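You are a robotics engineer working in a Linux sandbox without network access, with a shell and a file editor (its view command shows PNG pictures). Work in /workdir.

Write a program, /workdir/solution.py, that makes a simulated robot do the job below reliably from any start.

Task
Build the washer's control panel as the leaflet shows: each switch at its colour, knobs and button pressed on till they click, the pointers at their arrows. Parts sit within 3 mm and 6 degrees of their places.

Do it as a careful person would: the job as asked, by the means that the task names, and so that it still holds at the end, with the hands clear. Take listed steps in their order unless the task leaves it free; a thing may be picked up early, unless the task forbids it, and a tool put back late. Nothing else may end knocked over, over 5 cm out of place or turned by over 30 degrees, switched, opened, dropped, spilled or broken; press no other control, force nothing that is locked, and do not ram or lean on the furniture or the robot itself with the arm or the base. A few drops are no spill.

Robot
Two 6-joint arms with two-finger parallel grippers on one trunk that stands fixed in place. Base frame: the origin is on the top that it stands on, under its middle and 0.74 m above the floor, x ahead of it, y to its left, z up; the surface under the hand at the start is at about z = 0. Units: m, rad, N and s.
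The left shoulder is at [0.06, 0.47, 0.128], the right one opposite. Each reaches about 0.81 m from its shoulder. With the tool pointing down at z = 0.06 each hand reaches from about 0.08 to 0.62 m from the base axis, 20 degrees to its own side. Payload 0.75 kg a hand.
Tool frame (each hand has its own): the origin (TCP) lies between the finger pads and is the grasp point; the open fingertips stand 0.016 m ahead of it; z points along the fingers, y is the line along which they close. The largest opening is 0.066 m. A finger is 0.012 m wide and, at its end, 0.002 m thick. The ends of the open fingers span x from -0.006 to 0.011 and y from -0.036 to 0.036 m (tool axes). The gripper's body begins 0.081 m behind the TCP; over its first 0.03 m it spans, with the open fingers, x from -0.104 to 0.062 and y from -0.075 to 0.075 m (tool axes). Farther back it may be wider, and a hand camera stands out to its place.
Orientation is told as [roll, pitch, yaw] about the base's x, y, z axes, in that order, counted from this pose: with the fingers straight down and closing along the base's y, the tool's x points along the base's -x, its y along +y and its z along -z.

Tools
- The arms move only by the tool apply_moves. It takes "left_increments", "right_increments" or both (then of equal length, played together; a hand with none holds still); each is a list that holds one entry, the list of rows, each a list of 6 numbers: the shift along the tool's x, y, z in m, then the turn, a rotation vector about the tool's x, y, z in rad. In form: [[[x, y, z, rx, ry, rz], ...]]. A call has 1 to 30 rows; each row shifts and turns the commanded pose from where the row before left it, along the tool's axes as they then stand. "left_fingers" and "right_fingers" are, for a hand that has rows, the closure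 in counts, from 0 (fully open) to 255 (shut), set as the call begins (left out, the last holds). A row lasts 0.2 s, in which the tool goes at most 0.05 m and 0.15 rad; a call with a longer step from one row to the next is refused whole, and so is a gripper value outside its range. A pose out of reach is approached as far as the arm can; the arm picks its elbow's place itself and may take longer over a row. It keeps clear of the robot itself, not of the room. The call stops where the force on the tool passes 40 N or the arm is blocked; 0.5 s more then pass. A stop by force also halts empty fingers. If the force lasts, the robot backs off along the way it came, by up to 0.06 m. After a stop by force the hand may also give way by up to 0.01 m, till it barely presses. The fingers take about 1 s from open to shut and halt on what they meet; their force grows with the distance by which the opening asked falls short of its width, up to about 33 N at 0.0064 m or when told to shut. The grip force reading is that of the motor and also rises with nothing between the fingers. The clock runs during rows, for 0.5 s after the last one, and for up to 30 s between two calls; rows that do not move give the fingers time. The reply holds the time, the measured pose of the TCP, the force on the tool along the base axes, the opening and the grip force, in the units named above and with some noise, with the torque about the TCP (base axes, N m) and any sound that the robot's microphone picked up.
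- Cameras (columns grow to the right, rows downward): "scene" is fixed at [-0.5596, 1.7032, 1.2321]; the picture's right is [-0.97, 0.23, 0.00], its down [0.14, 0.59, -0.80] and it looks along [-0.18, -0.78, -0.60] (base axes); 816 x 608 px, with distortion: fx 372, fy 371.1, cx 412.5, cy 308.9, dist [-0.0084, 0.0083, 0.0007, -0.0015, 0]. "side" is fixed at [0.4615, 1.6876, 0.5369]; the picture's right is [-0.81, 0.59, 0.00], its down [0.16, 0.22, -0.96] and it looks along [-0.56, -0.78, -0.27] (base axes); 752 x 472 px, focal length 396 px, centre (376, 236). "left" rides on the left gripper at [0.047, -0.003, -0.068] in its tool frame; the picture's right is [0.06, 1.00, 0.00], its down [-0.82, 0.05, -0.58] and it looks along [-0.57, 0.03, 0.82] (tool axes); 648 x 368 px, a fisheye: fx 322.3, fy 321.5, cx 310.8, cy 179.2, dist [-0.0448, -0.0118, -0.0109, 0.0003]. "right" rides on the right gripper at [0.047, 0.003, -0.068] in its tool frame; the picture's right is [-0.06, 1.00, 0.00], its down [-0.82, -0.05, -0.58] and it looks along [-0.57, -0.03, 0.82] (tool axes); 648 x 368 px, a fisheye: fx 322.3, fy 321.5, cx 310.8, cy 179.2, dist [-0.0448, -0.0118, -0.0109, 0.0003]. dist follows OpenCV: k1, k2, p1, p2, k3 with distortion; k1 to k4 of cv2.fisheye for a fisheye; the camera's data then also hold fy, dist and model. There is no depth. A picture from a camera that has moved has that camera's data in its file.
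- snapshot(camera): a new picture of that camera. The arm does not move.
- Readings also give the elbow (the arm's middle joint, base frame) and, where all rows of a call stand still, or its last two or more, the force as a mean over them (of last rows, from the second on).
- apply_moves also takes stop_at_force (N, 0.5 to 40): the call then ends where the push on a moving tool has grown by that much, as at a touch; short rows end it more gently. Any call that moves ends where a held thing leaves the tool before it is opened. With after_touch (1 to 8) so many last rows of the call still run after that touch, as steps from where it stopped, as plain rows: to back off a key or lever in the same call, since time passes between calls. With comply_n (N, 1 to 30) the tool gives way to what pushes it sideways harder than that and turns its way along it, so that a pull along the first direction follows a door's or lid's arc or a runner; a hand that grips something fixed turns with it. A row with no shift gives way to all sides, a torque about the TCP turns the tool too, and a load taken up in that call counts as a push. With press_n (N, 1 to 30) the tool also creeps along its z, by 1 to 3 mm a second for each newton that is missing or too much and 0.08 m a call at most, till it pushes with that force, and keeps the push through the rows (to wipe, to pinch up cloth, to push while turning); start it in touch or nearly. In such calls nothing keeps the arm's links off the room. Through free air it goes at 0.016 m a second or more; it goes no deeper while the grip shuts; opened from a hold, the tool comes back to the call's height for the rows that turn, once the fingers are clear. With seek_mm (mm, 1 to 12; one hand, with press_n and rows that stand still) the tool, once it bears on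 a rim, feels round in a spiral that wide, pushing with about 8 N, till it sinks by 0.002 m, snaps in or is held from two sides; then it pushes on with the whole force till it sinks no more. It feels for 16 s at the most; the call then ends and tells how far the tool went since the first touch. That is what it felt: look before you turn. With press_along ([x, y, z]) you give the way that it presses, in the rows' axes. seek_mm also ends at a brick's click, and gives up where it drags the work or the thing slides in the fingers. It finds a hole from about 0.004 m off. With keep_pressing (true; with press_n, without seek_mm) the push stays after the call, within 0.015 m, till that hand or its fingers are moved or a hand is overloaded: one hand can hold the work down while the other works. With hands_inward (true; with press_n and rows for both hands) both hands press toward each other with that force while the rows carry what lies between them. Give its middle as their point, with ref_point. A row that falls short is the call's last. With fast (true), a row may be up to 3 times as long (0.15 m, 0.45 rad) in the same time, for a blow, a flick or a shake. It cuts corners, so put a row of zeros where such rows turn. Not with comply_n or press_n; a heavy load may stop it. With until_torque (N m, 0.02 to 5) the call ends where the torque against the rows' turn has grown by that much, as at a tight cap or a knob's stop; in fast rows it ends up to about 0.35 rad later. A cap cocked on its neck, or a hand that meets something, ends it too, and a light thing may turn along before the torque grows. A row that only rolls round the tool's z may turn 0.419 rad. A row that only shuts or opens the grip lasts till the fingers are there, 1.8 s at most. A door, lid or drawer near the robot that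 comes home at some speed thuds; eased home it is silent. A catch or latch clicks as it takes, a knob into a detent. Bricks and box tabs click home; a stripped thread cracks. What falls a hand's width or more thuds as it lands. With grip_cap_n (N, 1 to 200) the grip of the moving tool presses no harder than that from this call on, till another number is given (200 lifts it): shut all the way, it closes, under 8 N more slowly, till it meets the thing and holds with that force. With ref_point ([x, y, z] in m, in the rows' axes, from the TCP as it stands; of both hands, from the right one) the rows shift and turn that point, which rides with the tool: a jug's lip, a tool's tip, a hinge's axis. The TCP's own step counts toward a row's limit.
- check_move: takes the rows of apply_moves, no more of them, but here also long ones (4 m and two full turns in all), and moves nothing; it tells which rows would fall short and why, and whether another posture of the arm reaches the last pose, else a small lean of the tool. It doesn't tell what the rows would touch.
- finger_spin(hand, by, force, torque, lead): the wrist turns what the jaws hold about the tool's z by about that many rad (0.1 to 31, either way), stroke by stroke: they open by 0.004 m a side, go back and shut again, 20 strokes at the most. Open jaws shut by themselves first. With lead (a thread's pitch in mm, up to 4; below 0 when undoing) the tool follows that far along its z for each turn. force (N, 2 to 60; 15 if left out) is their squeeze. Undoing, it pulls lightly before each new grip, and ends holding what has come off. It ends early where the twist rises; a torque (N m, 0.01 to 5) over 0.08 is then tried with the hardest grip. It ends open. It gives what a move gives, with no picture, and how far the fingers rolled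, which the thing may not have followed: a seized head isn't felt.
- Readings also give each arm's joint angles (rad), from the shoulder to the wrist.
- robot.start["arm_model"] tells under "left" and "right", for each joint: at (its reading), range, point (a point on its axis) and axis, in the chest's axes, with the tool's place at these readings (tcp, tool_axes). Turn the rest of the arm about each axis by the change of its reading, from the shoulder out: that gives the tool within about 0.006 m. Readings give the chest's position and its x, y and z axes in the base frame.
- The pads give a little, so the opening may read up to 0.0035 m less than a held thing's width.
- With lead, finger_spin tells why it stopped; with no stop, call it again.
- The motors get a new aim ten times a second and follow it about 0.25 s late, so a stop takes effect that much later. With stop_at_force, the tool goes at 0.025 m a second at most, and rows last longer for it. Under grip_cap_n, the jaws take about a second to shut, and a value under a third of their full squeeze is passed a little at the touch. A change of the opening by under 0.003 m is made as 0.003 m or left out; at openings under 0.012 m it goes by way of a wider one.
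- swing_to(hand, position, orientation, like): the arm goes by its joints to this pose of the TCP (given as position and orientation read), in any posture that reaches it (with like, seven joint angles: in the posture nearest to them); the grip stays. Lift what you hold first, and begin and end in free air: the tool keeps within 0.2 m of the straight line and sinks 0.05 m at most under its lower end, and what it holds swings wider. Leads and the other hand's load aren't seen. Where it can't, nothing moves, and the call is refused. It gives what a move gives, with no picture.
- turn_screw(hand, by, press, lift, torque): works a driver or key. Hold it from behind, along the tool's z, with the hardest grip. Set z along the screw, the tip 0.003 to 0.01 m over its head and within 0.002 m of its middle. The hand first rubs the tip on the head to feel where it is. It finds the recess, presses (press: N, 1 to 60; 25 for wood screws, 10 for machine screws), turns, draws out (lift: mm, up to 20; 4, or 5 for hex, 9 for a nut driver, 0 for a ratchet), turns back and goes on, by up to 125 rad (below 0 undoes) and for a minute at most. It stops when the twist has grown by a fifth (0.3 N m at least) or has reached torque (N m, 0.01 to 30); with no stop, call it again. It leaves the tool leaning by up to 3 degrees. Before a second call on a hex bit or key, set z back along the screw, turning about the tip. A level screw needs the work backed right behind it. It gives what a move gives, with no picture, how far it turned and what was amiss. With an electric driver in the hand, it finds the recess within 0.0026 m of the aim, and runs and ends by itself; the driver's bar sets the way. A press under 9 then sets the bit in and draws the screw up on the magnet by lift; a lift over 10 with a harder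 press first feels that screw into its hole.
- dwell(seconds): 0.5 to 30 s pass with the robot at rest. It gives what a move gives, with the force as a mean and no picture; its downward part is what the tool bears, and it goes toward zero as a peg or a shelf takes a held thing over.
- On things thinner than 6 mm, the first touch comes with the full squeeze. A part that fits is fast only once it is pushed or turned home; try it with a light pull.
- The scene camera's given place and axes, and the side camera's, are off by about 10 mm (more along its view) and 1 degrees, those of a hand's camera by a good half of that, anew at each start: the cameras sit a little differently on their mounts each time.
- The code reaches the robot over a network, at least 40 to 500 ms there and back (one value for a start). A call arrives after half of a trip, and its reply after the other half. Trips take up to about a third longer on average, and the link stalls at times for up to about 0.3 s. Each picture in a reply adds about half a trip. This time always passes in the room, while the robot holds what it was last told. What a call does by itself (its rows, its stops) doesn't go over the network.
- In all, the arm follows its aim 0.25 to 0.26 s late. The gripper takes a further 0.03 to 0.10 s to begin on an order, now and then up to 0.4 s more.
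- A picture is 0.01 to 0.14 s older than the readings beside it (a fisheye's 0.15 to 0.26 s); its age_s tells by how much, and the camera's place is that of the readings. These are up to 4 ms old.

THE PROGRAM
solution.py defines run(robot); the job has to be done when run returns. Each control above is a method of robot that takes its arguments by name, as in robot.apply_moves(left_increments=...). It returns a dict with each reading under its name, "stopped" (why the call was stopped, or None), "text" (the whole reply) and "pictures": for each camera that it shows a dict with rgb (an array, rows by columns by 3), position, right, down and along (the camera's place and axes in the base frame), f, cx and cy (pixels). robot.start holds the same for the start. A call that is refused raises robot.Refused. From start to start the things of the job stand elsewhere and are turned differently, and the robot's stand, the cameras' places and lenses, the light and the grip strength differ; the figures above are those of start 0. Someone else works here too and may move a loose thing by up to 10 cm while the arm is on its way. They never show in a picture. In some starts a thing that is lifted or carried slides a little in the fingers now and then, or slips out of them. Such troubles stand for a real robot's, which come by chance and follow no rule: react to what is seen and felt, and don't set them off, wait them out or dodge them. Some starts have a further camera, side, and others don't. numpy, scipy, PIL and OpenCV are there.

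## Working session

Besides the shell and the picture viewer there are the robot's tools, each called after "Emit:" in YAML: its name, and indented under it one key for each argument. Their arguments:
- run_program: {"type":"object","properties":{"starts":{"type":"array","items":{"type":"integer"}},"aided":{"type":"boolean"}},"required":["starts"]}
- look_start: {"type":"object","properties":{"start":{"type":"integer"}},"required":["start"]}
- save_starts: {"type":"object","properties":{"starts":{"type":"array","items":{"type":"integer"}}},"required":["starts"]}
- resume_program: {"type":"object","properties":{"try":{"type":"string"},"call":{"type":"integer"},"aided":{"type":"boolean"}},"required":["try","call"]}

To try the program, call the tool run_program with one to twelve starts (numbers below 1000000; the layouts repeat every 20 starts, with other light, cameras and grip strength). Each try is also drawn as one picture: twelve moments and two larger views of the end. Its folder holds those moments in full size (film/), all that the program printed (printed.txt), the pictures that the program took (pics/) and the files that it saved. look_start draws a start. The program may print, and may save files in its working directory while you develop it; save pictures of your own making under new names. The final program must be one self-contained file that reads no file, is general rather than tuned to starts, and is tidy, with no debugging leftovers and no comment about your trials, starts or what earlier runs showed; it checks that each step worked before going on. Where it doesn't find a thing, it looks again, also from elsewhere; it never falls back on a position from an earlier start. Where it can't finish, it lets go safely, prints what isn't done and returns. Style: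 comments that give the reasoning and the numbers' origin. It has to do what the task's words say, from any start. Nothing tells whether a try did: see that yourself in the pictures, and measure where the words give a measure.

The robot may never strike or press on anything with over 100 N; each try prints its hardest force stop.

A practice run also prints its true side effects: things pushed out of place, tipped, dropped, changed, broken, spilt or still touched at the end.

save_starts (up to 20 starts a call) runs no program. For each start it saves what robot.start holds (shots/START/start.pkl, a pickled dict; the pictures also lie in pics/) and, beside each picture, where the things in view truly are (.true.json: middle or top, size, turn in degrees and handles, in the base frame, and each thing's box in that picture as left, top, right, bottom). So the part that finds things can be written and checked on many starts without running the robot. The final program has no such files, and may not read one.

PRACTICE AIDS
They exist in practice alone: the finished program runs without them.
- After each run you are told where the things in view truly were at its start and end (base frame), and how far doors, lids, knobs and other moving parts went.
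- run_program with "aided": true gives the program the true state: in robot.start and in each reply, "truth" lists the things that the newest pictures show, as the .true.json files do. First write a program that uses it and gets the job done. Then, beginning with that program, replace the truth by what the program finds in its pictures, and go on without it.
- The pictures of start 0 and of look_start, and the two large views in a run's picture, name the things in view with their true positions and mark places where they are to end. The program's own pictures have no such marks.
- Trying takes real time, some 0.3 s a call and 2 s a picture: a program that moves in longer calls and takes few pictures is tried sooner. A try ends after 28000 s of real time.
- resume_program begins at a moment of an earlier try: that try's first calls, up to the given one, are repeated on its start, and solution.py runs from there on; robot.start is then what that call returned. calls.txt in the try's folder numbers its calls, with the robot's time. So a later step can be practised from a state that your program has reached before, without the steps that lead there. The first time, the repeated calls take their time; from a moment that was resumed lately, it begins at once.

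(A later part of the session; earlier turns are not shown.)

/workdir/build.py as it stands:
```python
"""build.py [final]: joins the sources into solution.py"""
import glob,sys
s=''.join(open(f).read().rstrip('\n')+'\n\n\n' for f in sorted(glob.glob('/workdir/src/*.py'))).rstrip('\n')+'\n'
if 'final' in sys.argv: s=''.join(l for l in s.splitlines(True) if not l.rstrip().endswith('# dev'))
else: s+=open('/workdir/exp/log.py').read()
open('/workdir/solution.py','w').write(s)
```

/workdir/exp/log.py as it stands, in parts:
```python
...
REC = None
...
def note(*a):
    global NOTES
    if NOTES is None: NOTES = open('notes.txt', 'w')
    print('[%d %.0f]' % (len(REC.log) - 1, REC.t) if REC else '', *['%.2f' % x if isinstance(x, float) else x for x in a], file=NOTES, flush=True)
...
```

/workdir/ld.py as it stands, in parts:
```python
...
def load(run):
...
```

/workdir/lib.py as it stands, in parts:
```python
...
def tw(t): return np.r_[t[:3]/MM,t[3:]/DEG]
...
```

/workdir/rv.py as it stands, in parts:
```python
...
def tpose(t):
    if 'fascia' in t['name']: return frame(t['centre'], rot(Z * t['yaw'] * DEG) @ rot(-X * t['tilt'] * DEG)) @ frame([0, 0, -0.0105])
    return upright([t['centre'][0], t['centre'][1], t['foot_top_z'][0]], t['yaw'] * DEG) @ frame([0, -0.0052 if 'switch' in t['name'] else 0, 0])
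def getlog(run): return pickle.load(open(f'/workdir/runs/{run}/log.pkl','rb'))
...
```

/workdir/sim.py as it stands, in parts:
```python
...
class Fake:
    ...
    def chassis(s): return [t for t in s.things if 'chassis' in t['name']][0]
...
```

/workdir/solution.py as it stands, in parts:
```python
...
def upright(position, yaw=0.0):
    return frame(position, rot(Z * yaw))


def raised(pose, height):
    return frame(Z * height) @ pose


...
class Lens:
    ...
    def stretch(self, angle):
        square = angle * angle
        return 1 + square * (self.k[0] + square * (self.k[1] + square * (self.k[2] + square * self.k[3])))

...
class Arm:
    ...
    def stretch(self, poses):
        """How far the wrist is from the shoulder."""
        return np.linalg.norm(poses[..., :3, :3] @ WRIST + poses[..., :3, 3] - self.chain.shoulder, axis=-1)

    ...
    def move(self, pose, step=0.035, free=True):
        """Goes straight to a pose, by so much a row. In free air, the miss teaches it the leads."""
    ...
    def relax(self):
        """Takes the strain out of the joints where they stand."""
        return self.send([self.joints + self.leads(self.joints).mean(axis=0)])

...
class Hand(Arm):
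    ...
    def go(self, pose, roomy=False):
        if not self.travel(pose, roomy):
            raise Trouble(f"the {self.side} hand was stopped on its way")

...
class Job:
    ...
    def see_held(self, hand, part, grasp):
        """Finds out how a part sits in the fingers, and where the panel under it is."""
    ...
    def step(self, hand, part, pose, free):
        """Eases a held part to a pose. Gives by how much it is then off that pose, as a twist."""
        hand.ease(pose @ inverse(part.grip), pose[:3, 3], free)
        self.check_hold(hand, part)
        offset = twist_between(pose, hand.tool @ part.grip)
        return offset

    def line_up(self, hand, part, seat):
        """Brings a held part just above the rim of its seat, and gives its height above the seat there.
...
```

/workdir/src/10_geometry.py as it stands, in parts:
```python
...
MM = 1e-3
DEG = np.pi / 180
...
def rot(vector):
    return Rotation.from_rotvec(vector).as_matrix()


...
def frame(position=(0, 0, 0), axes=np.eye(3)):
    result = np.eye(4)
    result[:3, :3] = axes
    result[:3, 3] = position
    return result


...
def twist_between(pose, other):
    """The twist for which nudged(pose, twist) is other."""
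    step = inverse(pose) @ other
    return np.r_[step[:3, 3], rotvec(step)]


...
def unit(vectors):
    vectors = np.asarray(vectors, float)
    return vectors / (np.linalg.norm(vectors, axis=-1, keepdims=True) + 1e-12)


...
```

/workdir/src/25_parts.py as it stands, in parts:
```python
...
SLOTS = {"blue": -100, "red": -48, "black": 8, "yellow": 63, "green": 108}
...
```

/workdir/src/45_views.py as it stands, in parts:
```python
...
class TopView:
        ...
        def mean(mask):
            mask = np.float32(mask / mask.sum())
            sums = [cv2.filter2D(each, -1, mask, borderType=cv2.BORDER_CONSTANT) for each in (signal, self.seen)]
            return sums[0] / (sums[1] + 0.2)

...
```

Emit:
run_program:
  starts: [200,201,202,203,204,205,206,207,208,209,210,211]

```text
start 200: the program ran to its end; ended at 1435 s after 730 calls; force stops 0; side effects: none; picture: runs/013_start200/film.png
truly, at the start (base frame, m): panel chassis middle [0.234, 0.089, 0.021], turned -87.0 degrees; blue switch middle [0.39, 0.447, 0.026], turned -83.0 degrees; red switch middle [0.334, 0.395, 0.026], turned 27.0 degrees; black switch middle [0.388, 0.326, 0.026], turned -87.0 degrees; yellow switch middle [0.22, 0.364, 0.026], turned -4.0 degrees; green switch middle [0.297, 0.314, 0.026], turned -122.0 degrees; printed fascia middle [0.39, -0.3, 0.025], turned 165.0 degrees; small knob middle [0.229, -0.193, 0.014], turned 173.0 degrees; small knob middle [0.253, -0.138, 0.014], turned -132.0 degrees; large knob middle [0.308, -0.17, 0.014], turned -77.0 degrees; small knob middle [0.361, -0.179, 0.014], turned 86.0 degrees; start button middle [0.42, -0.174, 0.012], turned -92.0 degrees; beige knob tray middle [0.306, -0.215, 0.007], turned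 -92.0 degrees; panel leaflet middle [0.592, 0.09, 0.133], turned -90.0 degrees; beige switch tray middle [0.324, 0.387, 0.006], turned -91.0 degrees
truly, at the end (base frame, m): panel chassis middle [0.275, -0.018, 0.021], turned -5.0 degrees; blue switch middle [0.176, -0.004, 0.029], turned -5.0 degrees; red switch middle [0.228, -0.008, 0.029], turned -5.0 degrees; black switch middle [0.284, -0.014, 0.029], turned -5.0 degrees; yellow switch middle [0.339, -0.019, 0.029], turned -5.0 degrees; green switch middle [0.384, -0.022, 0.029], turned -5.0 degrees; printed fascia middle [0.276, -0.017, 0.045], turned -5.0 degrees; small knob middle [0.338, -0.024, 0.048], turned -5.0 degrees; small knob middle [0.228, -0.013, 0.048], turned -5.0 degrees; large knob middle [0.284, -0.019, 0.048], turned -5.0 degrees; small knob middle [0.176, -0.009, 0.048], turned -5.0 degrees; start button middle [0.383, -0.027, 0.046], turned -95.0 degrees; beige switch tray middle [0.324, 0.387, 0.006], turned -91.0 degrees; beige knob tray middle [0.306, -0.215, 0.007], turned -92.0 degrees; panel leaflet middle [0.592, 0.09, 0.133], turned -90.0 degrees
Fitting the small knob: the small knob isn't in the fingers
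The panel is built.

start 201: the program ran to its end; ended at 1327 s after 674 calls; force stops 0; side effects: none; picture: runs/013_start201/film.png
truly, at the start (base frame, m): panel chassis middle [0.349, 0.04, 0.021], turned 167.0 degrees; blue switch middle [0.427, 0.397, 0.026], turned -83.0 degrees; red switch middle [0.337, 0.374, 0.026], turned -57.0 degrees; black switch middle [0.403, 0.324, 0.026], turned -58.0 degrees; yellow switch middle [0.281, 0.369, 0.026], turned -77.0 degrees; green switch middle [0.283, 0.227, 0.026], turned 89.0 degrees; printed fascia middle [0.448, -0.365, 0.024], turned -149.0 degrees; small knob middle [0.292, -0.094, 0.01], turned 116.0 degrees; small knob middle [0.331, -0.158, 0.014], turned 85.0 degrees; large knob middle [0.376, -0.09, 0.01], turned -136.0 degrees; small knob middle [0.435, -0.176, 0.014], turned 6.0 degrees; start button middle [0.494, -0.22, 0.012], turned -90.0 degrees; beige knob tray middle [0.382, -0.265, 0.007], turned -90.0 degrees; beige switch tray middle [0.361, 0.337, 0.006], turned -91.0 degrees; panel leaflet middle [0.642, 0.04, 0.133], turned -90.0 degrees
truly, at the end (base frame, m): panel chassis middle [0.349, 0.041, 0.021], turned 167.0 degrees; blue switch middle [0.446, 0.014, 0.029], turned 168.0 degrees; red switch middle [0.395, 0.025, 0.029], turned 167.0 degrees; black switch middle [0.34, 0.037, 0.029], turned 168.0 degrees; yellow switch middle [0.287, 0.049, 0.029], turned 167.0 degrees; green switch middle [0.243, 0.06, 0.029], turned 167.0 degrees; printed fascia middle [0.35, 0.041, 0.045], turned 167.0 degrees; small knob middle [0.397, 0.03, 0.048], turned 168.0 degrees; small knob middle [0.447, 0.018, 0.048], turned 169.0 degrees; large knob middle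 [0.341, 0.042, 0.048], turned 169.0 degrees; small knob middle [0.288, 0.054, 0.048], turned 167.0 degrees; start button middle [0.245, 0.065, 0.046], turned 76.0 degrees; beige switch tray middle [0.361, 0.337, 0.006], turned -91.0 degrees; beige knob tray middle [0.385, -0.261, 0.007], turned -89.0 degrees
The panel is built.

start 202: the program ran to its end; ended at 1532 s after 790 calls; force stops 0; side effects: none; picture: runs/013_start202/film.png
truly, at the start (base frame, m): panel chassis middle [0.296, -0.066, 0.021], turned 4.0 degrees; blue switch middle [0.397, 0.356, 0.026], turned -82.0 degrees; red switch middle [0.329, 0.281, 0.026], turned 86.0 degrees; black switch middle [0.379, 0.146, 0.022], turned 99.0 degrees; yellow switch middle [0.251, 0.292, 0.026], turned 95.0 degrees; green switch middle [0.216, 0.206, 0.026], turned 143.0 degrees; printed fascia middle [0.332, -0.381, 0.025], turned 0.0 degrees; small knob middle [0.22, -0.27, 0.014], turned -65.0 degrees; small knob middle [0.28, -0.269, 0.014], turned 179.0 degrees; large knob middle [0.332, -0.27, 0.014], turned -75.0 degrees; small knob middle [0.395, -0.291, 0.014], turned 85.0 degrees; start button middle [0.444, -0.27, 0.012], turned -90.0 degrees; beige knob tray middle [0.332, -0.315, 0.007], turned -90.0 degrees; panel leaflet middle [0.592, -0.01, 0.133], turned -90.0 degrees; beige switch tray middle [0.332, 0.295, 0.006], turned -90.0 degrees
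truly, at the end (base frame, m): panel chassis middle [0.259, 0.004, 0.021], turned 41.0 degrees; blue switch middle [0.18, -0.057, 0.029], turned 41.0 degrees; red switch middle [0.219, -0.023, 0.029], turned 41.0 degrees; black switch middle [0.262, 0.013, 0.029], turned 40.0 degrees; yellow switch middle [0.303, 0.048, 0.029], turned 41.0 degrees; green switch middle [0.338, 0.078, 0.029], turned 41.0 degrees; printed fascia middle [0.258, 0.004, 0.045], turned 41.0 degrees; small knob middle [0.183, -0.061, 0.048], turned 41.0 degrees; small knob middle [0.307, 0.045, 0.048], turned 40.0 degrees; large knob middle [0.265, 0.009, 0.048], turned 41.0 degrees; small knob middle [0.222, -0.027, 0.048], turned 41.0 degrees; start button middle [0.341, 0.075, 0.046], turned -48.0 degrees; beige knob tray middle [0.332, -0.317, 0.007], turned -90.0 degrees; beige switch tray middle [0.332, 0.295, 0.006], turned -90.0 degrees; blue tape gun middle [0.111, 0.694, 0.029], turned 10.0 degrees
Fitting the small knob: it doesn't go in
The panel is built.

start 203: the program ran to its end; ended at 1240 s after 674 calls; force stops 0; side effects: none; picture: runs/013_start203/film.png
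truly, at the start (base frame, m): panel chassis middle [0.235, 0.119, 0.021], turned 16.0 degrees; blue switch middle [0.397, 0.456, 0.026], turned -82.0 degrees; red switch middle [0.337, 0.366, 0.026], turned 11.0 degrees; black switch middle [0.387, 0.248, 0.022], turned -37.0 degrees; yellow switch middle [0.252, 0.426, 0.026], turned -76.0 degrees; green switch middle [0.222, 0.317, 0.026], turned -172.0 degrees; printed fascia middle [0.274, -0.334, 0.024], turned -174.0 degrees; small knob middle [0.231, -0.187, 0.014], turned -122.0 degrees; small knob middle [0.255, -0.11, 0.014], turned 47.0 degrees; large knob middle [0.361, -0.233, 0.014], turned 172.0 degrees; small knob middle [0.398, -0.041, 0.01], turned -78.0 degrees; start button middle [0.444, -0.17, 0.012], turned -90.0 degrees; beige knob tray middle [0.332, -0.215, 0.007], turned -90.0 degrees; panel leaflet middle [0.592, 0.09, 0.133], turned -90.0 degrees; beige switch tray middle [0.332, 0.395, 0.006], turned -90.0 degrees
truly, at the end (base frame, m): panel chassis middle [0.231, -0.002, 0.021], turned 22.0 degrees; blue switch middle [0.136, -0.035, 0.029], turned 22.0 degrees; red switch middle [0.184, -0.015, 0.029], turned 22.0 degrees; black switch middle [0.236, 0.005, 0.029], turned 22.0 degrees; yellow switch middle [0.287, 0.027, 0.029], turned 22.0 degrees; green switch middle [0.329, 0.044, 0.029], turned 22.0 degrees; printed fascia middle [0.231, -0.001, 0.045], turned 22.0 degrees; small knob middle [0.186, -0.02, 0.048], turned 23.0 degrees; small knob middle [0.138, -0.039, 0.048], turned 23.0 degrees; large knob middle [0.238, 0.001, 0.048], turned 22.0 degrees; small knob middle [0.289, 0.023, 0.048], turned 22.0 degrees; start button middle [0.33, 0.039, 0.046], turned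 -67.0 degrees; beige switch tray middle [0.332, 0.395, 0.006], turned -90.0 degrees; beige knob tray middle [0.332, -0.215, 0.007], turned -90.0 degrees; panel leaflet middle [0.592, 0.09, 0.133], turned -90.0 degrees
The panel is built.

start 204: the program ran to its end; ended at 1213 s after 670 calls; force stops 0; side effects: none; picture: runs/013_start204/film.png
truly, at the start (base frame, m): panel chassis middle [0.258, 0.15, 0.021], turned 12.0 degrees; blue switch middle [0.397, 0.456, 0.026], turned -82.0 degrees; red switch middle [0.327, 0.394, 0.026], turned -100.0 degrees; black switch middle [0.407, 0.361, 0.026], turned 115.0 degrees; yellow switch middle [0.271, 0.417, 0.026], turned -81.0 degrees; green switch middle [0.224, 0.309, 0.026], turned -38.0 degrees; printed fascia middle [0.332, -0.281, 0.025], turned 0.0 degrees; small knob middle [0.22, -0.17, 0.014], turned -65.0 degrees; small knob middle [0.276, -0.14, 0.014], turned -130.0 degrees; large knob middle [0.345, -0.199, 0.014], turned -72.0 degrees; small knob middle [0.367, -0.037, 0.01], turned 170.0 degrees; start button middle [0.444, -0.17, 0.012], turned -90.0 degrees; beige knob tray middle [0.332, -0.215, 0.007], turned -90.0 degrees; beige switch tray middle [0.332, 0.395, 0.006], turned -90.0 degrees; panel leaflet middle [0.592, 0.09, 0.133], turned -90.0 degrees
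truly, at the end (base frame, m): panel chassis middle [0.243, 0.009, 0.021], turned 17.0 degrees; blue switch middle [0.146, -0.015, 0.029], turned 17.0 degrees; red switch middle [0.196, 0.0, 0.029], turned 17.0 degrees; black switch middle [0.249, 0.016, 0.029], turned 17.0 degrees; yellow switch middle [0.302, 0.033, 0.029], turned 17.0 degrees; green switch middle [0.344, 0.046, 0.029], turned 18.0 degrees; printed fascia middle [0.243, 0.01, 0.045], turned 17.0 degrees; small knob middle [0.147, -0.02, 0.048], turned 17.0 degrees; small knob middle [0.197, -0.005, 0.048], turned 17.0 degrees; large knob middle [0.25, 0.011, 0.048], turned 18.0 degrees; small knob middle [0.303, 0.028, 0.048], turned 17.0 degrees; start button middle [0.346, 0.041, 0.046], turned -72.0 degrees; beige switch tray middle [0.332, 0.395, 0.006], turned -90.0 degrees; beige knob tray middle [0.332, -0.215, 0.007], turned -90.0 degrees; panel leaflet middle [0.592, 0.09, 0.133], turned -90.0 degrees
The panel is built.

start 205: the program ran to its end; ended at 1278 s after 716 calls; force stops 0; side effects: none; picture: runs/013_start205/film.png
truly, at the start (base frame, m): panel chassis middle [0.242, 0.111, 0.021], turned -157.0 degrees; blue switch middle [0.392, 0.447, 0.026], turned -85.0 degrees; red switch middle [0.326, 0.401, 0.026], turned -90.0 degrees; black switch middle [0.347, 0.291, 0.026], turned -108.0 degrees; yellow switch middle [0.215, 0.418, 0.026], turned 134.0 degrees; green switch middle [0.227, 0.308, 0.026], turned -121.0 degrees; printed fascia middle [0.426, -0.321, 0.024], turned 0.0 degrees; small knob middle [0.283, -0.056, 0.01], turned 124.0 degrees; small knob middle [0.25, -0.161, 0.014], turned -128.0 degrees; large knob middle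 [0.295, -0.219, 0.014], turned -7.0 degrees; small knob middle [0.369, -0.193, 0.014], turned -147.0 degrees; start button middle [0.419, -0.184, 0.012], turned -88.0 degrees; beige knob tray middle [0.309, -0.233, 0.007], turned -88.0 degrees; panel leaflet middle [0.592, 0.09, 0.133], turned -90.0 degrees; beige switch tray middle [0.324, 0.39, 0.006], turned -93.0 degrees
truly, at the end (base frame, m): panel chassis middle [0.264, 0.028, 0.021], turned 164.0 degrees; blue switch middle [0.358, -0.006, 0.029], turned 164.0 degrees; red switch middle [0.309, 0.009, 0.029], turned 164.0 degrees; black switch middle [0.255, 0.025, 0.029], turned 164.0 degrees; yellow switch middle [0.202, 0.041, 0.029], turned 163.0 degrees; green switch middle [0.159, 0.054, 0.029], turned 163.0 degrees; printed fascia middle [0.264, 0.029, 0.045], turned 164.0 degrees; small knob middle [0.204, 0.046, 0.048], turned 163.0 degrees; small knob middle [0.31, 0.014, 0.048], turned 164.0 degrees; large knob middle [0.256, 0.03, 0.048], turned 165.0 degrees; small knob middle [0.36, -0.001, 0.048], turned 164.0 degrees; start button middle [0.16, 0.059, 0.046], turned 73.0 degrees; beige switch tray middle [0.324, 0.39, 0.006], turned -93.0 degrees; beige knob tray middle [0.309, -0.234, 0.007], turned -88.0 degrees; panel leaflet middle [0.592, 0.09, 0.133], turned -90.0 degrees
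Fitting the small knob: it doesn't click
The panel is built.

start 206: the program ran to its end; ended at 1344 s after 640 calls; force stops 0; side effects: none; picture: runs/013_start206/film.png
truly, at the start (base frame, m): panel chassis middle [0.341, -0.004, 0.021], turned -94.0 degrees; blue switch middle [0.435, 0.367, 0.026], turned -79.0 degrees; red switch middle [0.386, 0.316, 0.026], turned -70.0 degrees; black switch middle [0.457, 0.12, 0.022], turned 124.0 degrees; yellow switch middle [0.302, 0.342, 0.026], turned -82.0 degrees; green switch middle [0.354, 0.205, 0.026], turned 63.0 degrees; printed fascia middle [0.395, -0.46, 0.025], turned -3.0 degrees; small knob middle [0.272, -0.311, 0.014], turned 71.0 degrees; small knob middle [0.309, -0.26, 0.014], turned -134.0 degrees; large knob middle [0.363, -0.293, 0.014], turned -79.0 degrees; small knob middle [0.421, -0.267, 0.014], turned -34.0 degrees; start button middle [0.475, -0.3, 0.012], turned -94.0 degrees; beige knob tray middle [0.36, -0.338, 0.007], turned -94.0 degrees; beige switch tray middle [0.373, 0.303, 0.006], turned -87.0 degrees; panel leaflet middle [0.642, -0.01, 0.133], turned -90.0 degrees
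truly, at the end (base frame, m): panel chassis middle [0.233, -0.011, 0.021], turned -136.0 degrees; blue switch middle [0.307, 0.055, 0.029], turned -136.0 degrees; red switch middle [0.27, 0.019, 0.029], turned -136.0 degrees; black switch middle [0.23, -0.02, 0.029], turned -136.0 degrees; yellow switch middle [0.191, -0.058, 0.029], turned -136.0 degrees; green switch middle [0.159, -0.09, 0.029], turned -136.0 degrees; printed fascia middle [0.233, -0.01, 0.045], turned -136.0 degrees; small knob middle [0.304, 0.059, 0.048], turned -134.0 degrees; small knob middle [0.267, 0.022, 0.048], turned -136.0 degrees; large knob middle [0.227, -0.017, 0.048], turned -135.0 degrees; small knob middle [0.188, -0.055, 0.048], turned -136.0 degrees; start button middle [0.155, -0.086, 0.046], turned 125.0 degrees; beige knob tray middle [0.36, -0.338, 0.007], turned -94.0 degrees; beige switch tray middle [0.373, 0.303, 0.006], turned -87.0 degrees; blue tape gun middle [0.161, 0.694, 0.029], turned 10.0 degrees
The panel is built.

start 207: the program ran to its end; ended at 1688 s after 845 calls; force stops 0; side effects: none; picture: runs/013_start207/film.png
truly, at the start (base frame, m): panel chassis middle [0.303, -0.029, 0.021], turned 180.0 degrees; blue switch middle [0.433, 0.424, 0.026], turned -82.0 degrees; red switch middle [0.34, 0.343, 0.026], turned 121.0 degrees; black switch middle [0.433, 0.304, 0.026], turned -86.0 degrees; yellow switch middle [0.288, 0.394, 0.026], turned -76.0 degrees; green switch middle [0.282, 0.197, 0.022], turned 33.0 degrees; printed fascia middle [0.328, -0.41, 0.021], turned 22.0 degrees; small knob middle [0.271, -0.207, 0.014], turned 47.0 degrees; small knob middle [0.326, -0.19, 0.014], turned -130.0 degrees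; large knob middle [0.385, -0.26, 0.014], turned 29.0 degrees; small knob middle [0.451, -0.185, 0.014], turned -18.0 degrees; start button middle [0.494, -0.22, 0.012], turned -90.0 degrees; beige knob tray middle [0.382, -0.265, 0.007], turned -90.0 degrees; panel leaflet middle [0.642, 0.04, 0.133], turned -90.0 degrees; beige switch tray middle [0.368, 0.363, 0.006], turned -90.0 degrees
truly, at the end (base frame, m): panel chassis middle [0.261, 0.005, 0.021], turned -167.0 degrees; blue switch middle [0.36, 0.022, 0.029], turned -167.0 degrees; red switch middle [0.309, 0.011, 0.029], turned -167.0 degrees; black switch middle [0.254, -0.002, 0.029], turned -166.0 degrees; yellow switch middle [0.201, -0.014, 0.029], turned -167.0 degrees; green switch middle [0.157, -0.024, 0.029], turned -167.0 degrees; printed fascia middle [0.261, 0.005, 0.045], turned -167.0 degrees; small knob middle [0.2, -0.009, 0.048], turned -166.0 degrees; small knob middle [0.358, 0.027, 0.048], turned -166.0 degrees; large knob middle [0.253, 0.003, 0.048], turned -166.0 degrees; small knob middle [0.308, 0.016, 0.048], turned -167.0 degrees; start button middle [0.156, -0.02, 0.046], turned 101.0 degrees; beige switch tray middle [0.368, 0.363, 0.006], turned -90.0 degrees; beige knob tray middle [0.386, -0.261, 0.007], turned -89.0 degrees
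Fitting the blue switch: it doesn't go in
The panel is built.

start 208: the program ran to its end; ended at 1161 s after 640 calls; force stops 0; side effects: none; picture: runs/013_start208/film.png
truly, at the start (base frame, m): panel chassis middle [0.281, 0.073, 0.021], turned -147.0 degrees; blue switch middle [0.397, 0.456, 0.026], turned -82.0 degrees; red switch middle [0.327, 0.394, 0.026], turned -100.0 degrees; black switch middle [0.361, 0.306, 0.026], turned -119.0 degrees; yellow switch middle [0.258, 0.408, 0.026], turned 91.0 degrees; green switch middle [0.233, 0.229, 0.022], turned 145.0 degrees; printed fascia middle [0.376, -0.331, 0.025], turned -13.0 degrees; small knob middle [0.22, -0.17, 0.014], turned -65.0 degrees; small knob middle [0.276, -0.14, 0.014], turned -130.0 degrees; large knob middle [0.332, -0.17, 0.014], turned -75.0 degrees; small knob middle [0.397, -0.185, 0.014], turned -110.0 degrees; start button middle [0.444, -0.17, 0.012], turned -90.0 degrees; beige knob tray middle [0.332, -0.215, 0.007], turned -90.0 degrees; panel leaflet middle [0.596, 0.097, 0.133], turned -91.0 degrees; beige switch tray middle [0.332, 0.395, 0.006], turned -90.0 degrees
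truly, at the end (base frame, m): panel chassis middle [0.292, -0.011, 0.021], turned 177.0 degrees; blue switch middle [0.392, -0.02, 0.029], turned 177.0 degrees; red switch middle [0.34, -0.018, 0.029], turned 177.0 degrees; black switch middle [0.284, -0.015, 0.029], turned 178.0 degrees; yellow switch middle [0.229, -0.012, 0.029], turned 177.0 degrees; green switch middle [0.184, -0.01, 0.029], turned 177.0 degrees; printed fascia middle [0.292, -0.01, 0.045], turned 178.0 degrees; small knob middle [0.34, -0.013, 0.048], turned 178.0 degrees; small knob middle [0.392, -0.015, 0.048], turned 177.0 degrees; large knob middle [0.284, -0.01, 0.048], turned 177.0 degrees; small knob middle [0.229, -0.007, 0.048], turned 178.0 degrees; start button middle [0.184, -0.005, 0.046], turned 88.0 degrees; beige switch tray middle [0.332, 0.395, 0.006], turned -90.0 degrees; beige knob tray middle [0.332, -0.215, 0.007], turned -90.0 degrees; panel leaflet middle [0.596, 0.097, 0.133], turned -91.0 degrees
The panel is built.

start 209: the program ran to its end; ended at 1311 s after 631 calls; force stops 0; side effects: none; picture: runs/013_start209/film.png
truly, at the start (base frame, m): panel chassis middle [0.29, 0.099, 0.021], turned -40.0 degrees; blue switch middle [0.397, 0.456, 0.026], turned -82.0 degrees; red switch middle [0.331, 0.353, 0.026], turned -100.0 degrees; black switch middle [0.397, 0.336, 0.026], turned -86.0 degrees; yellow switch middle [0.303, 0.42, 0.026], turned -52.0 degrees; green switch middle [0.224, 0.328, 0.026], turned -73.0 degrees; printed fascia middle [0.389, -0.313, 0.025], turned 17.0 degrees; small knob middle [0.22, -0.17, 0.014], turned -65.0 degrees; small knob middle [0.276, -0.14, 0.014], turned -130.0 degrees; large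 knob middle [0.332, -0.17, 0.014], turned -75.0 degrees; small knob middle [0.359, -0.119, 0.014], turned 108.0 degrees; start button middle [0.444, -0.17, 0.012], turned -90.0 degrees; beige knob tray middle [0.332, -0.215, 0.007], turned -90.0 degrees; panel leaflet middle [0.592, 0.09, 0.133], turned -90.0 degrees; beige switch tray middle [0.332, 0.395, 0.006], turned -90.0 degrees
truly, at the end (base frame, m): panel chassis middle [0.289, -0.012, 0.021], turned 4.0 degrees; blue switch middle [0.189, -0.014, 0.029], turned 4.0 degrees; red switch middle [0.241, -0.01, 0.029], turned 4.0 degrees; black switch middle [0.297, -0.006, 0.029], turned 4.0 degrees; yellow switch middle [0.352, -0.002, 0.029], turned 5.0 degrees; green switch middle [0.397, 0.001, 0.029], turned 4.0 degrees; printed fascia middle [0.289, -0.011, 0.045], turned 4.0 degrees; small knob middle [0.352, -0.007, 0.048], turned 4.0 degrees; small knob middle [0.189, -0.019, 0.048], turned 4.0 degrees; large knob middle [0.297, -0.011, 0.048], turned 4.0 degrees; small knob middle [0.242, -0.015, 0.048], turned 4.0 degrees; start button middle [0.397, -0.004, 0.046], turned -89.0 degrees; beige switch tray middle [0.332, 0.395, 0.006], turned -90.0 degrees; beige knob tray middle [0.333, -0.217, 0.007], turned -90.0 degrees; panel leaflet middle [0.592, 0.09, 0.133], turned -90.0 degrees
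The panel is built.

start 210: the program ran to its end; ended at 1213 s after 599 calls; force stops 0; side effects: none; picture: runs/013_start210/film.png
truly, at the start (base frame, m): panel chassis middle [0.296, 0.063, 0.021], turned 12.0 degrees; blue switch middle [0.391, 0.446, 0.026], turned -85.0 degrees; red switch middle [0.317, 0.389, 0.026], turned -103.0 degrees; black switch middle [0.354, 0.3, 0.026], turned -67.0 degrees; yellow switch middle [0.215, 0.422, 0.026], turned 150.0 degrees; green switch middle [0.24, 0.343, 0.026], turned -99.0 degrees; printed fascia middle [0.319, -0.312, 0.025], turned 14.0 degrees; small knob middle [0.22, -0.17, 0.014], turned -65.0 degrees; small knob middle [0.276, -0.14, 0.014], turned -130.0 degrees; large knob middle [0.332, -0.17, 0.014], turned -75.0 degrees; small knob middle [0.355, -0.115, 0.014], turned 30.0 degrees; start button middle [0.444, -0.17, 0.012], turned -90.0 degrees; beige knob tray middle [0.332, -0.215, 0.007], turned -90.0 degrees; panel leaflet middle [0.592, 0.09, 0.133], turned -90.0 degrees; beige switch tray middle [0.322, 0.389, 0.006], turned -93.0 degrees
truly, at the end (base frame, m): panel chassis middle [0.244, 0.004, 0.021], turned 21.0 degrees; blue switch middle [0.149, -0.026, 0.029], turned 21.0 degrees; red switch middle [0.197, -0.008, 0.029], turned 21.0 degrees; black switch middle [0.249, 0.012, 0.029], turned 21.0 degrees; yellow switch middle [0.301, 0.032, 0.029], turned 21.0 degrees; green switch middle [0.343, 0.048, 0.029], turned 21.0 degrees; printed fascia middle [0.244, 0.005, 0.045], turned 21.0 degrees; small knob middle [0.302, 0.027, 0.048], turned 22.0 degrees; small knob middle [0.199, -0.012, 0.048], turned 21.0 degrees; large knob middle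 [0.251, 0.007, 0.048], turned 21.0 degrees; small knob middle [0.151, -0.031, 0.048], turned 20.0 degrees; start button middle [0.345, 0.043, 0.046], turned -70.0 degrees; beige switch tray middle [0.322, 0.389, 0.006], turned -93.0 degrees; beige knob tray middle [0.332, -0.213, 0.007], turned -90.0 degrees; panel leaflet middle [0.592, 0.09, 0.133], turned -90.0 degrees
The panel is built.

start 211: the program ran to its end; ended at 1487 s after 810 calls; force stops 0; side effects: none; picture: runs/013_start211/film.png
truly, at the start (base frame, m): panel chassis middle [0.342, 0.082, 0.021], turned -45.0 degrees; blue switch middle [0.397, 0.456, 0.026], turned -82.0 degrees; red switch middle [0.333, 0.425, 0.026], turned 25.0 degrees; black switch middle [0.373, 0.292, 0.026], turned -76.0 degrees; yellow switch middle [0.217, 0.363, 0.026], turned 123.0 degrees; green switch middle [0.228, 0.314, 0.026], turned 87.0 degrees; printed fascia middle [0.317, -0.278, 0.025], turned 4.0 degrees; small knob middle [0.221, -0.194, 0.014], turned 5.0 degrees; small knob middle [0.253, -0.14, 0.014], turned -126.0 degrees; large knob middle [0.311, -0.167, 0.014], turned -71.0 degrees; small knob middle [0.368, -0.102, 0.014], turned 146.0 degrees; start button middle [0.422, -0.16, 0.012], turned -86.0 degrees; beige knob tray middle [0.313, -0.212, 0.007], turned -86.0 degrees; panel leaflet middle [0.592, 0.09, 0.133], turned -90.0 degrees; beige switch tray middle [0.332, 0.395, 0.006], turned -90.0 degrees
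truly, at the end (base frame, m): panel chassis middle [0.261, -0.019, 0.021], turned 7.0 degrees; blue switch middle [0.162, -0.026, 0.029], turned 7.0 degrees; red switch middle [0.214, -0.02, 0.029], turned 7.0 degrees; black switch middle [0.269, -0.014, 0.029], turned 7.0 degrees; yellow switch middle [0.323, -0.007, 0.029], turned 7.0 degrees; green switch middle [0.368, -0.001, 0.029], turned 7.0 degrees; printed fascia middle [0.262, -0.019, 0.045], turned 7.0 degrees; small knob middle [0.324, -0.012, 0.048], turned 7.0 degrees; small knob middle [0.214, -0.025, 0.048], turned 7.0 degrees; large knob middle [0.27, -0.019, 0.048], turned 6.0 degrees; small knob middle [0.163, -0.031, 0.048], turned 7.0 degrees; start button middle [0.369, -0.006, 0.046], turned -81.0 degrees; beige switch tray middle [0.332, 0.395, 0.006], turned -90.0 degrees; beige knob tray middle [0.314, -0.209, 0.007], turned -86.0 degrees; panel leaflet middle [0.592, 0.09, 0.133], turned -90.0 degrees
Fitting the button: it doesn't go in
The panel is built.
```

```bash
cd /workdir; ls runs/013_start200 runs/013_start200/pics | head -20; ls runs/013_start200/pics | tail -4; head -5 runs/013_start200/calls.txt; grep -n "snap\b" runs/013_start205/calls.txt | head
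```

```text
runs/013_start200:
calls.txt
film
film.png
pics
printed.txt
solution.py

runs/013_start200/pics:
000_left.json
000_left.png
000_right.json
000_right.png
000_scene.json
000_scene.png
000_side.json
000_side.png
004_left.json
004_left.png
006_left.json
782_right.json
782_right.png
788_right.json
788_right.png
1 3.2 s apply_moves
2 6.5 s apply_moves
3 6.8 s snapshot
4 8.7 s apply_moves
5 9.0 s snapshot
```

```bash
cd /workdir && python3 - <<'EOF'
import glob,cv2,numpy as np
ims=[]
for s in (200,205,206,211):
    f=sorted(glob.glob(f'runs/013_start{s}/pics/*_right.png'))[-3]; ims.append(cv2.imread(f))
cv2.imwrite('v/a.png',np.vstack([np.hstack(ims[:2]),np.hstack(ims[2:])]))
EOF
ls v | head -30
```

```text
a.png
b.png
c.png
d.png
e.png
f.png
s4.png
s9.png
```

View /workdir/v/a.png

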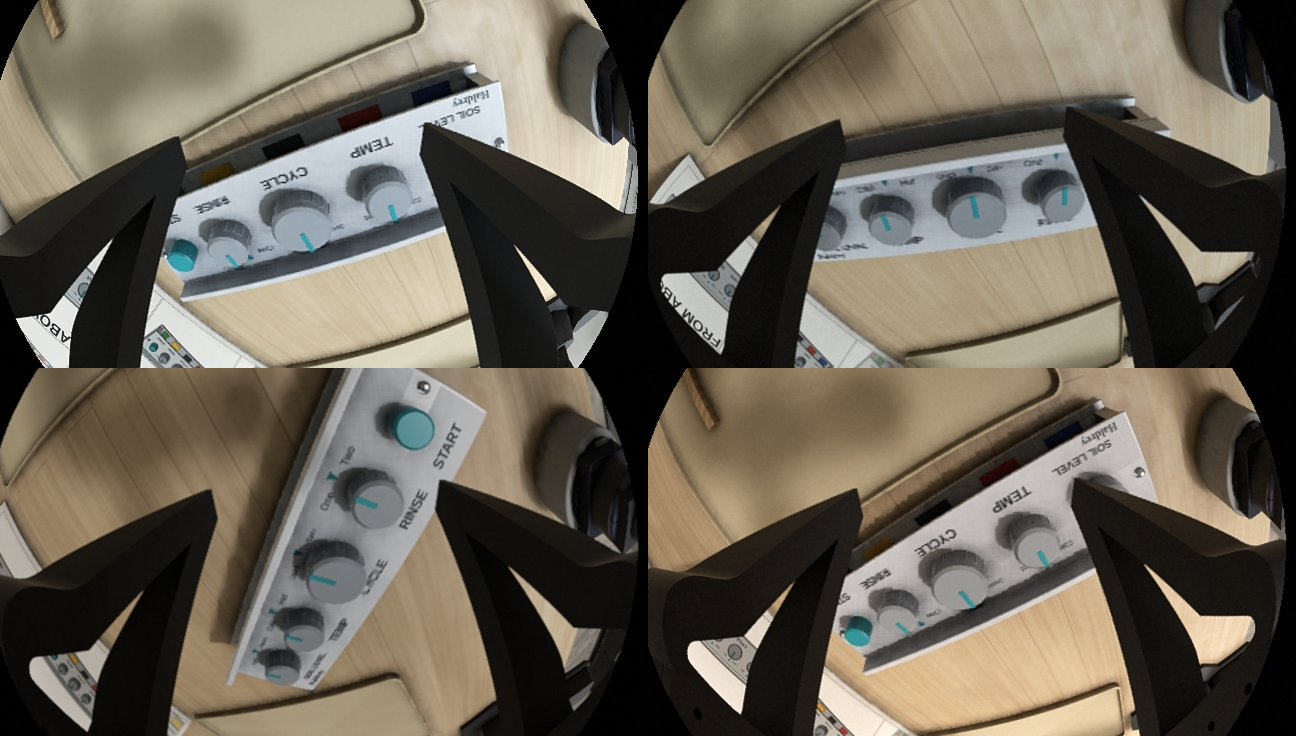

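```bash
cd /workdir && cat > c9.py <<'EOF'
"""per try of a cap: true lateral error at first contact"""
from rv import *
import glob
rows=[]
for d in sorted(glob.glob('runs/008*')+glob.glob('runs/009*')+glob.glob('runs/012*')):
    run=d.split('/')[1]; L=getlog(run); cur=None
    def flush():
        global cur
        if cur and cur['z']: rows.append(cur)
        cur=None
    for ln in open(d+'/notes.txt'):
        m=re.match(r'\[(\d+) \d+\] (.*)',ln)
        if not m: continue
        i,t=int(m[1]),m[2]; B=[np.array(x.split(),float) for x in re.findall(r'\[([-\d. ]+)\]',t)] if t.startswith(('held','panel','  z')) else None
        if t.startswith('held '):
            flush(); name=re.match(r'held (.*?) w\d',t)[1]
            T=L[i]['r'].get('truth') or []
            cur=dict(run=run,i=i,name=name,pos=B[0],err=B[1] if len(B)>2 else None,z=[],truth=T,panel=None,tool=L[i]['view']['base_cam']@L[i]['view']['cam_tool'])
        elif t.startswith('panel') and cur and cur['panel'] is None and len(B)>1: cur['panel']=B[1]; cur['ppos']=B[0]
        elif t.startswith('  z') and cur: cur['z'].append((float(t.split()[1]),B[0],B[1],i,L[i].get('goal')))
        elif t.startswith(('CONFIRM','TROUBLE','  press')): flush()
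pickle.dump(rows,open('c9.pkl','wb'))
EOF
python3 c9.py; cat > c10.py <<'EOF'
from rv import *
rows=pickle.load(open('c9.pkl','rb')); np.set_printoptions(precision=1,suppress=True,linewidth=200)
out=[]
for r in rows:
    if not ('knob' in r['name'] or 'button' in r['name']) or r['err'] is None or r['panel'] is None: continue
    zs=np.array([z+o[2] for z,o,*_ in r['z']]); ok=zs[-1]<5
    if not 5>zs[-1] and not 8.5<zs[-1]<12.5: continue
    k=np.argmax(zs<12.5); o=np.mean([r['z'][max(k-1,0)][1],r['z'][k][1]],axis=0)
    sw=[t for t in r['truth'] if 'switch' in t['name']]; fa=[t for t in r['truth'] if 'fascia' in t['name']]
    kn=min([t for t in r['truth'] if r['name'] in t['name'] and 'tray' not in t['name']],key=lambda t:np.linalg.norm(np.array(t['centre'])*1e3-r['pos']))
    if not sw or not fa: continue
    s=min(sw,key=lambda t:np.linalg.norm((np.array(t['centre'])*1e3-r['pos'])[:2]))
    if np.linalg.norm((np.array(s['centre'])*1e3-r['pos'])[:2])>12: continue
    x=SLOTS[s['name'].split()[0]]; F=tpose(fa[0]); S=tpose(s)
    shaft=tw(twist_between(F@frame([x*MM,0,0]),S))
    perr=r['panel'][:2]+np.array([0,x*r['panel'][5]*DEG])
    bias=perr-r['err'][:2]
    if 'button' in r['name']: bias=perr-(rot(Z*(kn['yaw']-fa[0]['yaw'])*DEG)[:2,:2]@r['err'][:2])
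    camdir=(F[:3,:3].T@r['tool'][:3,0])[:2]; c=unit(camdir); Rc=np.array([c,[-c[1],c[0]]])
    out.append((ok,'button' in r['name'],*o[:2],*bias,*shaft[:2],o[3],o[4],o[5]-r['err'][5]+r['panel'][5]-shaft[5],*(Rc@bias),*(Rc@o[:2]),np.arcsin(r['tool'][2,0])/DEG,*r['err'][3:5]))
A=np.array(out,float); ok=A[:,0]>0
print(len(A),ok.mean())
names='ctlx ctly biasx biasy shx shy tiltx tilty yaw biasc biass ctlc ctls lean etx ety'.split()
for j,n in enumerate(names): print(n,'ok %.2f±%.2f'%(A[ok,j+2].mean(),A[ok,j+2].std()),'fail %.2f±%.2f'%(A[~ok,j+2].mean(),A[~ok,j+2].std()))
tot=A[:,2:4]+A[:,4:6]-A[:,6:8]
for n,v in [('ctl',A[:,2:4]),('ctl+bias',A[:,2:4]+A[:,4:6]),('all',tot)]:
    d=np.hypot(*v.T); print(n,[(lo,int(((d>=lo)&(d<hi)).sum()),round(ok[(d>=lo)&(d<hi)].mean(),2)) for lo,hi in zip([0,.4,.8,1.2,1.6],[.4,.8,1.2,1.6,9])], 'mean ok',v[ok].mean(0),'fail',v[~ok].mean(0))
d=np.abs(A[:,10]); kb=A[:,1]==0; print('yaw',[(lo,int((kb&(d>=lo)&(d<hi)).sum()),round(ok[kb&(d>=lo)&(d<hi)].mean(),2)) for lo,hi in zip([0,.5,1,2],[.5,1,2,99])])
EOF
python3 c10.py 2>&1 | sed 's/np.float64//g'
```

```text
/workdir/c10.py:28: RuntimeWarning: Mean of empty slice.
  d=np.abs(A[:,10]); kb=A[:,1]==0; print('yaw',[(lo,int((kb&(d>=lo)&(d<hi)).sum()),round(ok[kb&(d>=lo)&(d<hi)].mean(),2)) for lo,hi in zip([0,.5,1,2],[.5,1,2,99])])
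numpy/_core/_methods.py:144: RuntimeWarning: invalid value encountered in scalar divide
  ret = ret.dtype.type(ret / rcount)
171 0.6081871345029239
ctlx ok 0.02±0.40 fail 0.00±0.34
ctly ok 0.01±0.56 fail -0.05±0.46
biasx ok 0.04±0.63 fail -0.06±0.49
biasy ok 0.11±0.73 fail -0.03±0.63
shx ok 0.02±0.62 fail -0.04±0.61
shy ok -0.16±0.75 fail -0.31±0.78
tiltx ok -0.04±0.34 fail -0.07±0.36
tilty ok 0.04±0.30 fail 0.04±0.32
yaw ok -14.93±39.31 fail -3.63±16.71
biasc ok 0.31±0.72 fail 0.13±0.59
biass ok 0.01±0.57 fail 0.02±0.52
ctlc ok -0.01±0.53 fail 0.12±0.40
ctls ok -0.04±0.44 fail 0.04±0.40
lean ok 6.47±12.32 fail 7.64±11.86
etx ok -0.14±0.92 fail -0.02±0.46
ety ok 0.02±0.68 fail 0.03±0.48
ctl [(0, 72, (0.6)), (0.4, 69, (0.61)), (0.8, 21, (0.52)), (1.2, 5, (0.8)), (1.6, 4, (1.0))] mean ok [0. 0.] fail [ 0.  -0.1]
ctl+bias [(0, 28, (0.54)), (0.4, 56, (0.55)), (0.8, 42, (0.6)), (1.2, 23, (0.57)), (1.6, 22, (0.91))] mean ok [0.1 0.1] fail [-0.1 -0.1]
all [(0, 21, (0.67)), (0.4, 48, (0.58)), (0.8, 47, (0.64)), (1.2, 34, (0.59)), (1.6, 21, (0.57))] mean ok [0.  0.3] fail [-0.   0.2]
yaw [(0, 93, (0.57)), (0.5, 36, (0.5)), (1, 17, (0.71)), (2, 0, (nan))]
```

```bash
cd /workdir && cat > exp/jam.py <<'EOF'


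_insert = Job.insert
_jrng = None
def _jam_insert(self, hand, part, grasp):
    global _jrng
    if _jrng is None: _jrng = np.random.default_rng(int(abs(REC.start['left_position'][0]) * 1e6))
    rng = _jrng; cap = isinstance(part, Cap)
    hover = 0.03 if part is self.fascia else part.rim + 0.014
    hand.go(raised(self.chassis.pose @ part.seat, hover) @ grasp, roomy=part is self.fascia)
    for k in range(0 if getattr(part, 'tested', False) else 7 if cap else 4):
        part.tested = True
        self.see_held(hand, part, grasp)
        seat = self.chassis.pose @ part.seat
        aside = rng.uniform(0, 0.5 if cap else 1.8) * MM * (rot(Z * rng.uniform(0, 7)) @ X)
        aim = seat @ frame(aside)
        def height(): return (hand.tool @ part.grip - seat)[2, 3]
        def down(level):
            behind = 0
            while behind < 2.5 * MM and height() > part.rim / 2 - 0.5 * MM:
                level -= 2 * MM; behind = self.step(hand, part, raised(aim, level), False)[2]
            return level
        level = down(self.line_up(hand, part, aim)); res = []
        h0 = height()
        for s in rng.permutation(['push', 'twist', 'wiggle', 'rock']):
            if height() < part.rim / 2: break
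            level = height() - 3 * MM; at = raised(aim, level); h = height()
            if s == 'push':
                for more in (2, 4): self.step(hand, part, raised(at, -more * MM), False)
            elif s == 'twist':
                a = (8 if cap else 0.7 if part is self.fascia else 3) * DEG
                for t in (a, -a, 0): self.step(hand, part, at @ upright([0, 0, 0], t), False)
            elif s == 'wiggle':
                for d in (X, Y, -X, -Y, 0 * X): self.step(hand, part, at @ frame(2 * MM * d), False)
            else:
                for d in (X, Y, -X, -Y, 0 * X): self.step(hand, part, at @ frame([0, 0, 0], rot((0.7 if part is self.fascia else 2) * DEG * d)), False)
            f = hand.force[2]
            if height() < h - 1.5 * MM: down(height() - 1 * MM)
            res.append('%s:%.1f/%.0f' % (s, height() * 1e3, f))
        note('JAM', part.name.split()[-1], '%.1f' % (np.linalg.norm(aside) * 1e3), '%.1f' % (h0 * 1e3), *res, 'stretch %.0f' % (hand.stretch(hand.tool) * 1e3))
        if 'snap' in hand.heard: return
        hand.relax()
        hand.move(raised(hand.tool, hover - height()), 6 * MM, free=False)
    _insert(self, hand, part, grasp)
Job.insert = _jam_insert
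EOF
python3 build.py && cat exp/jam.py >> solution.py && timeout 550 python3 sim.py 3 2>&1 | tail -3; grep JAM /tmp/sim3/notes.txt | tail -3
```

```text
The panel is built.
3 time 2200.400000000069 pictures 125 cpu 119.312814656
[1277 2080] JAM button 0.4 5.2 stretch 515
[1290 2100] JAM button 0.2 5.3 stretch 514
[1303 2119] JAM button 0.5 5.3 stretch 514
```

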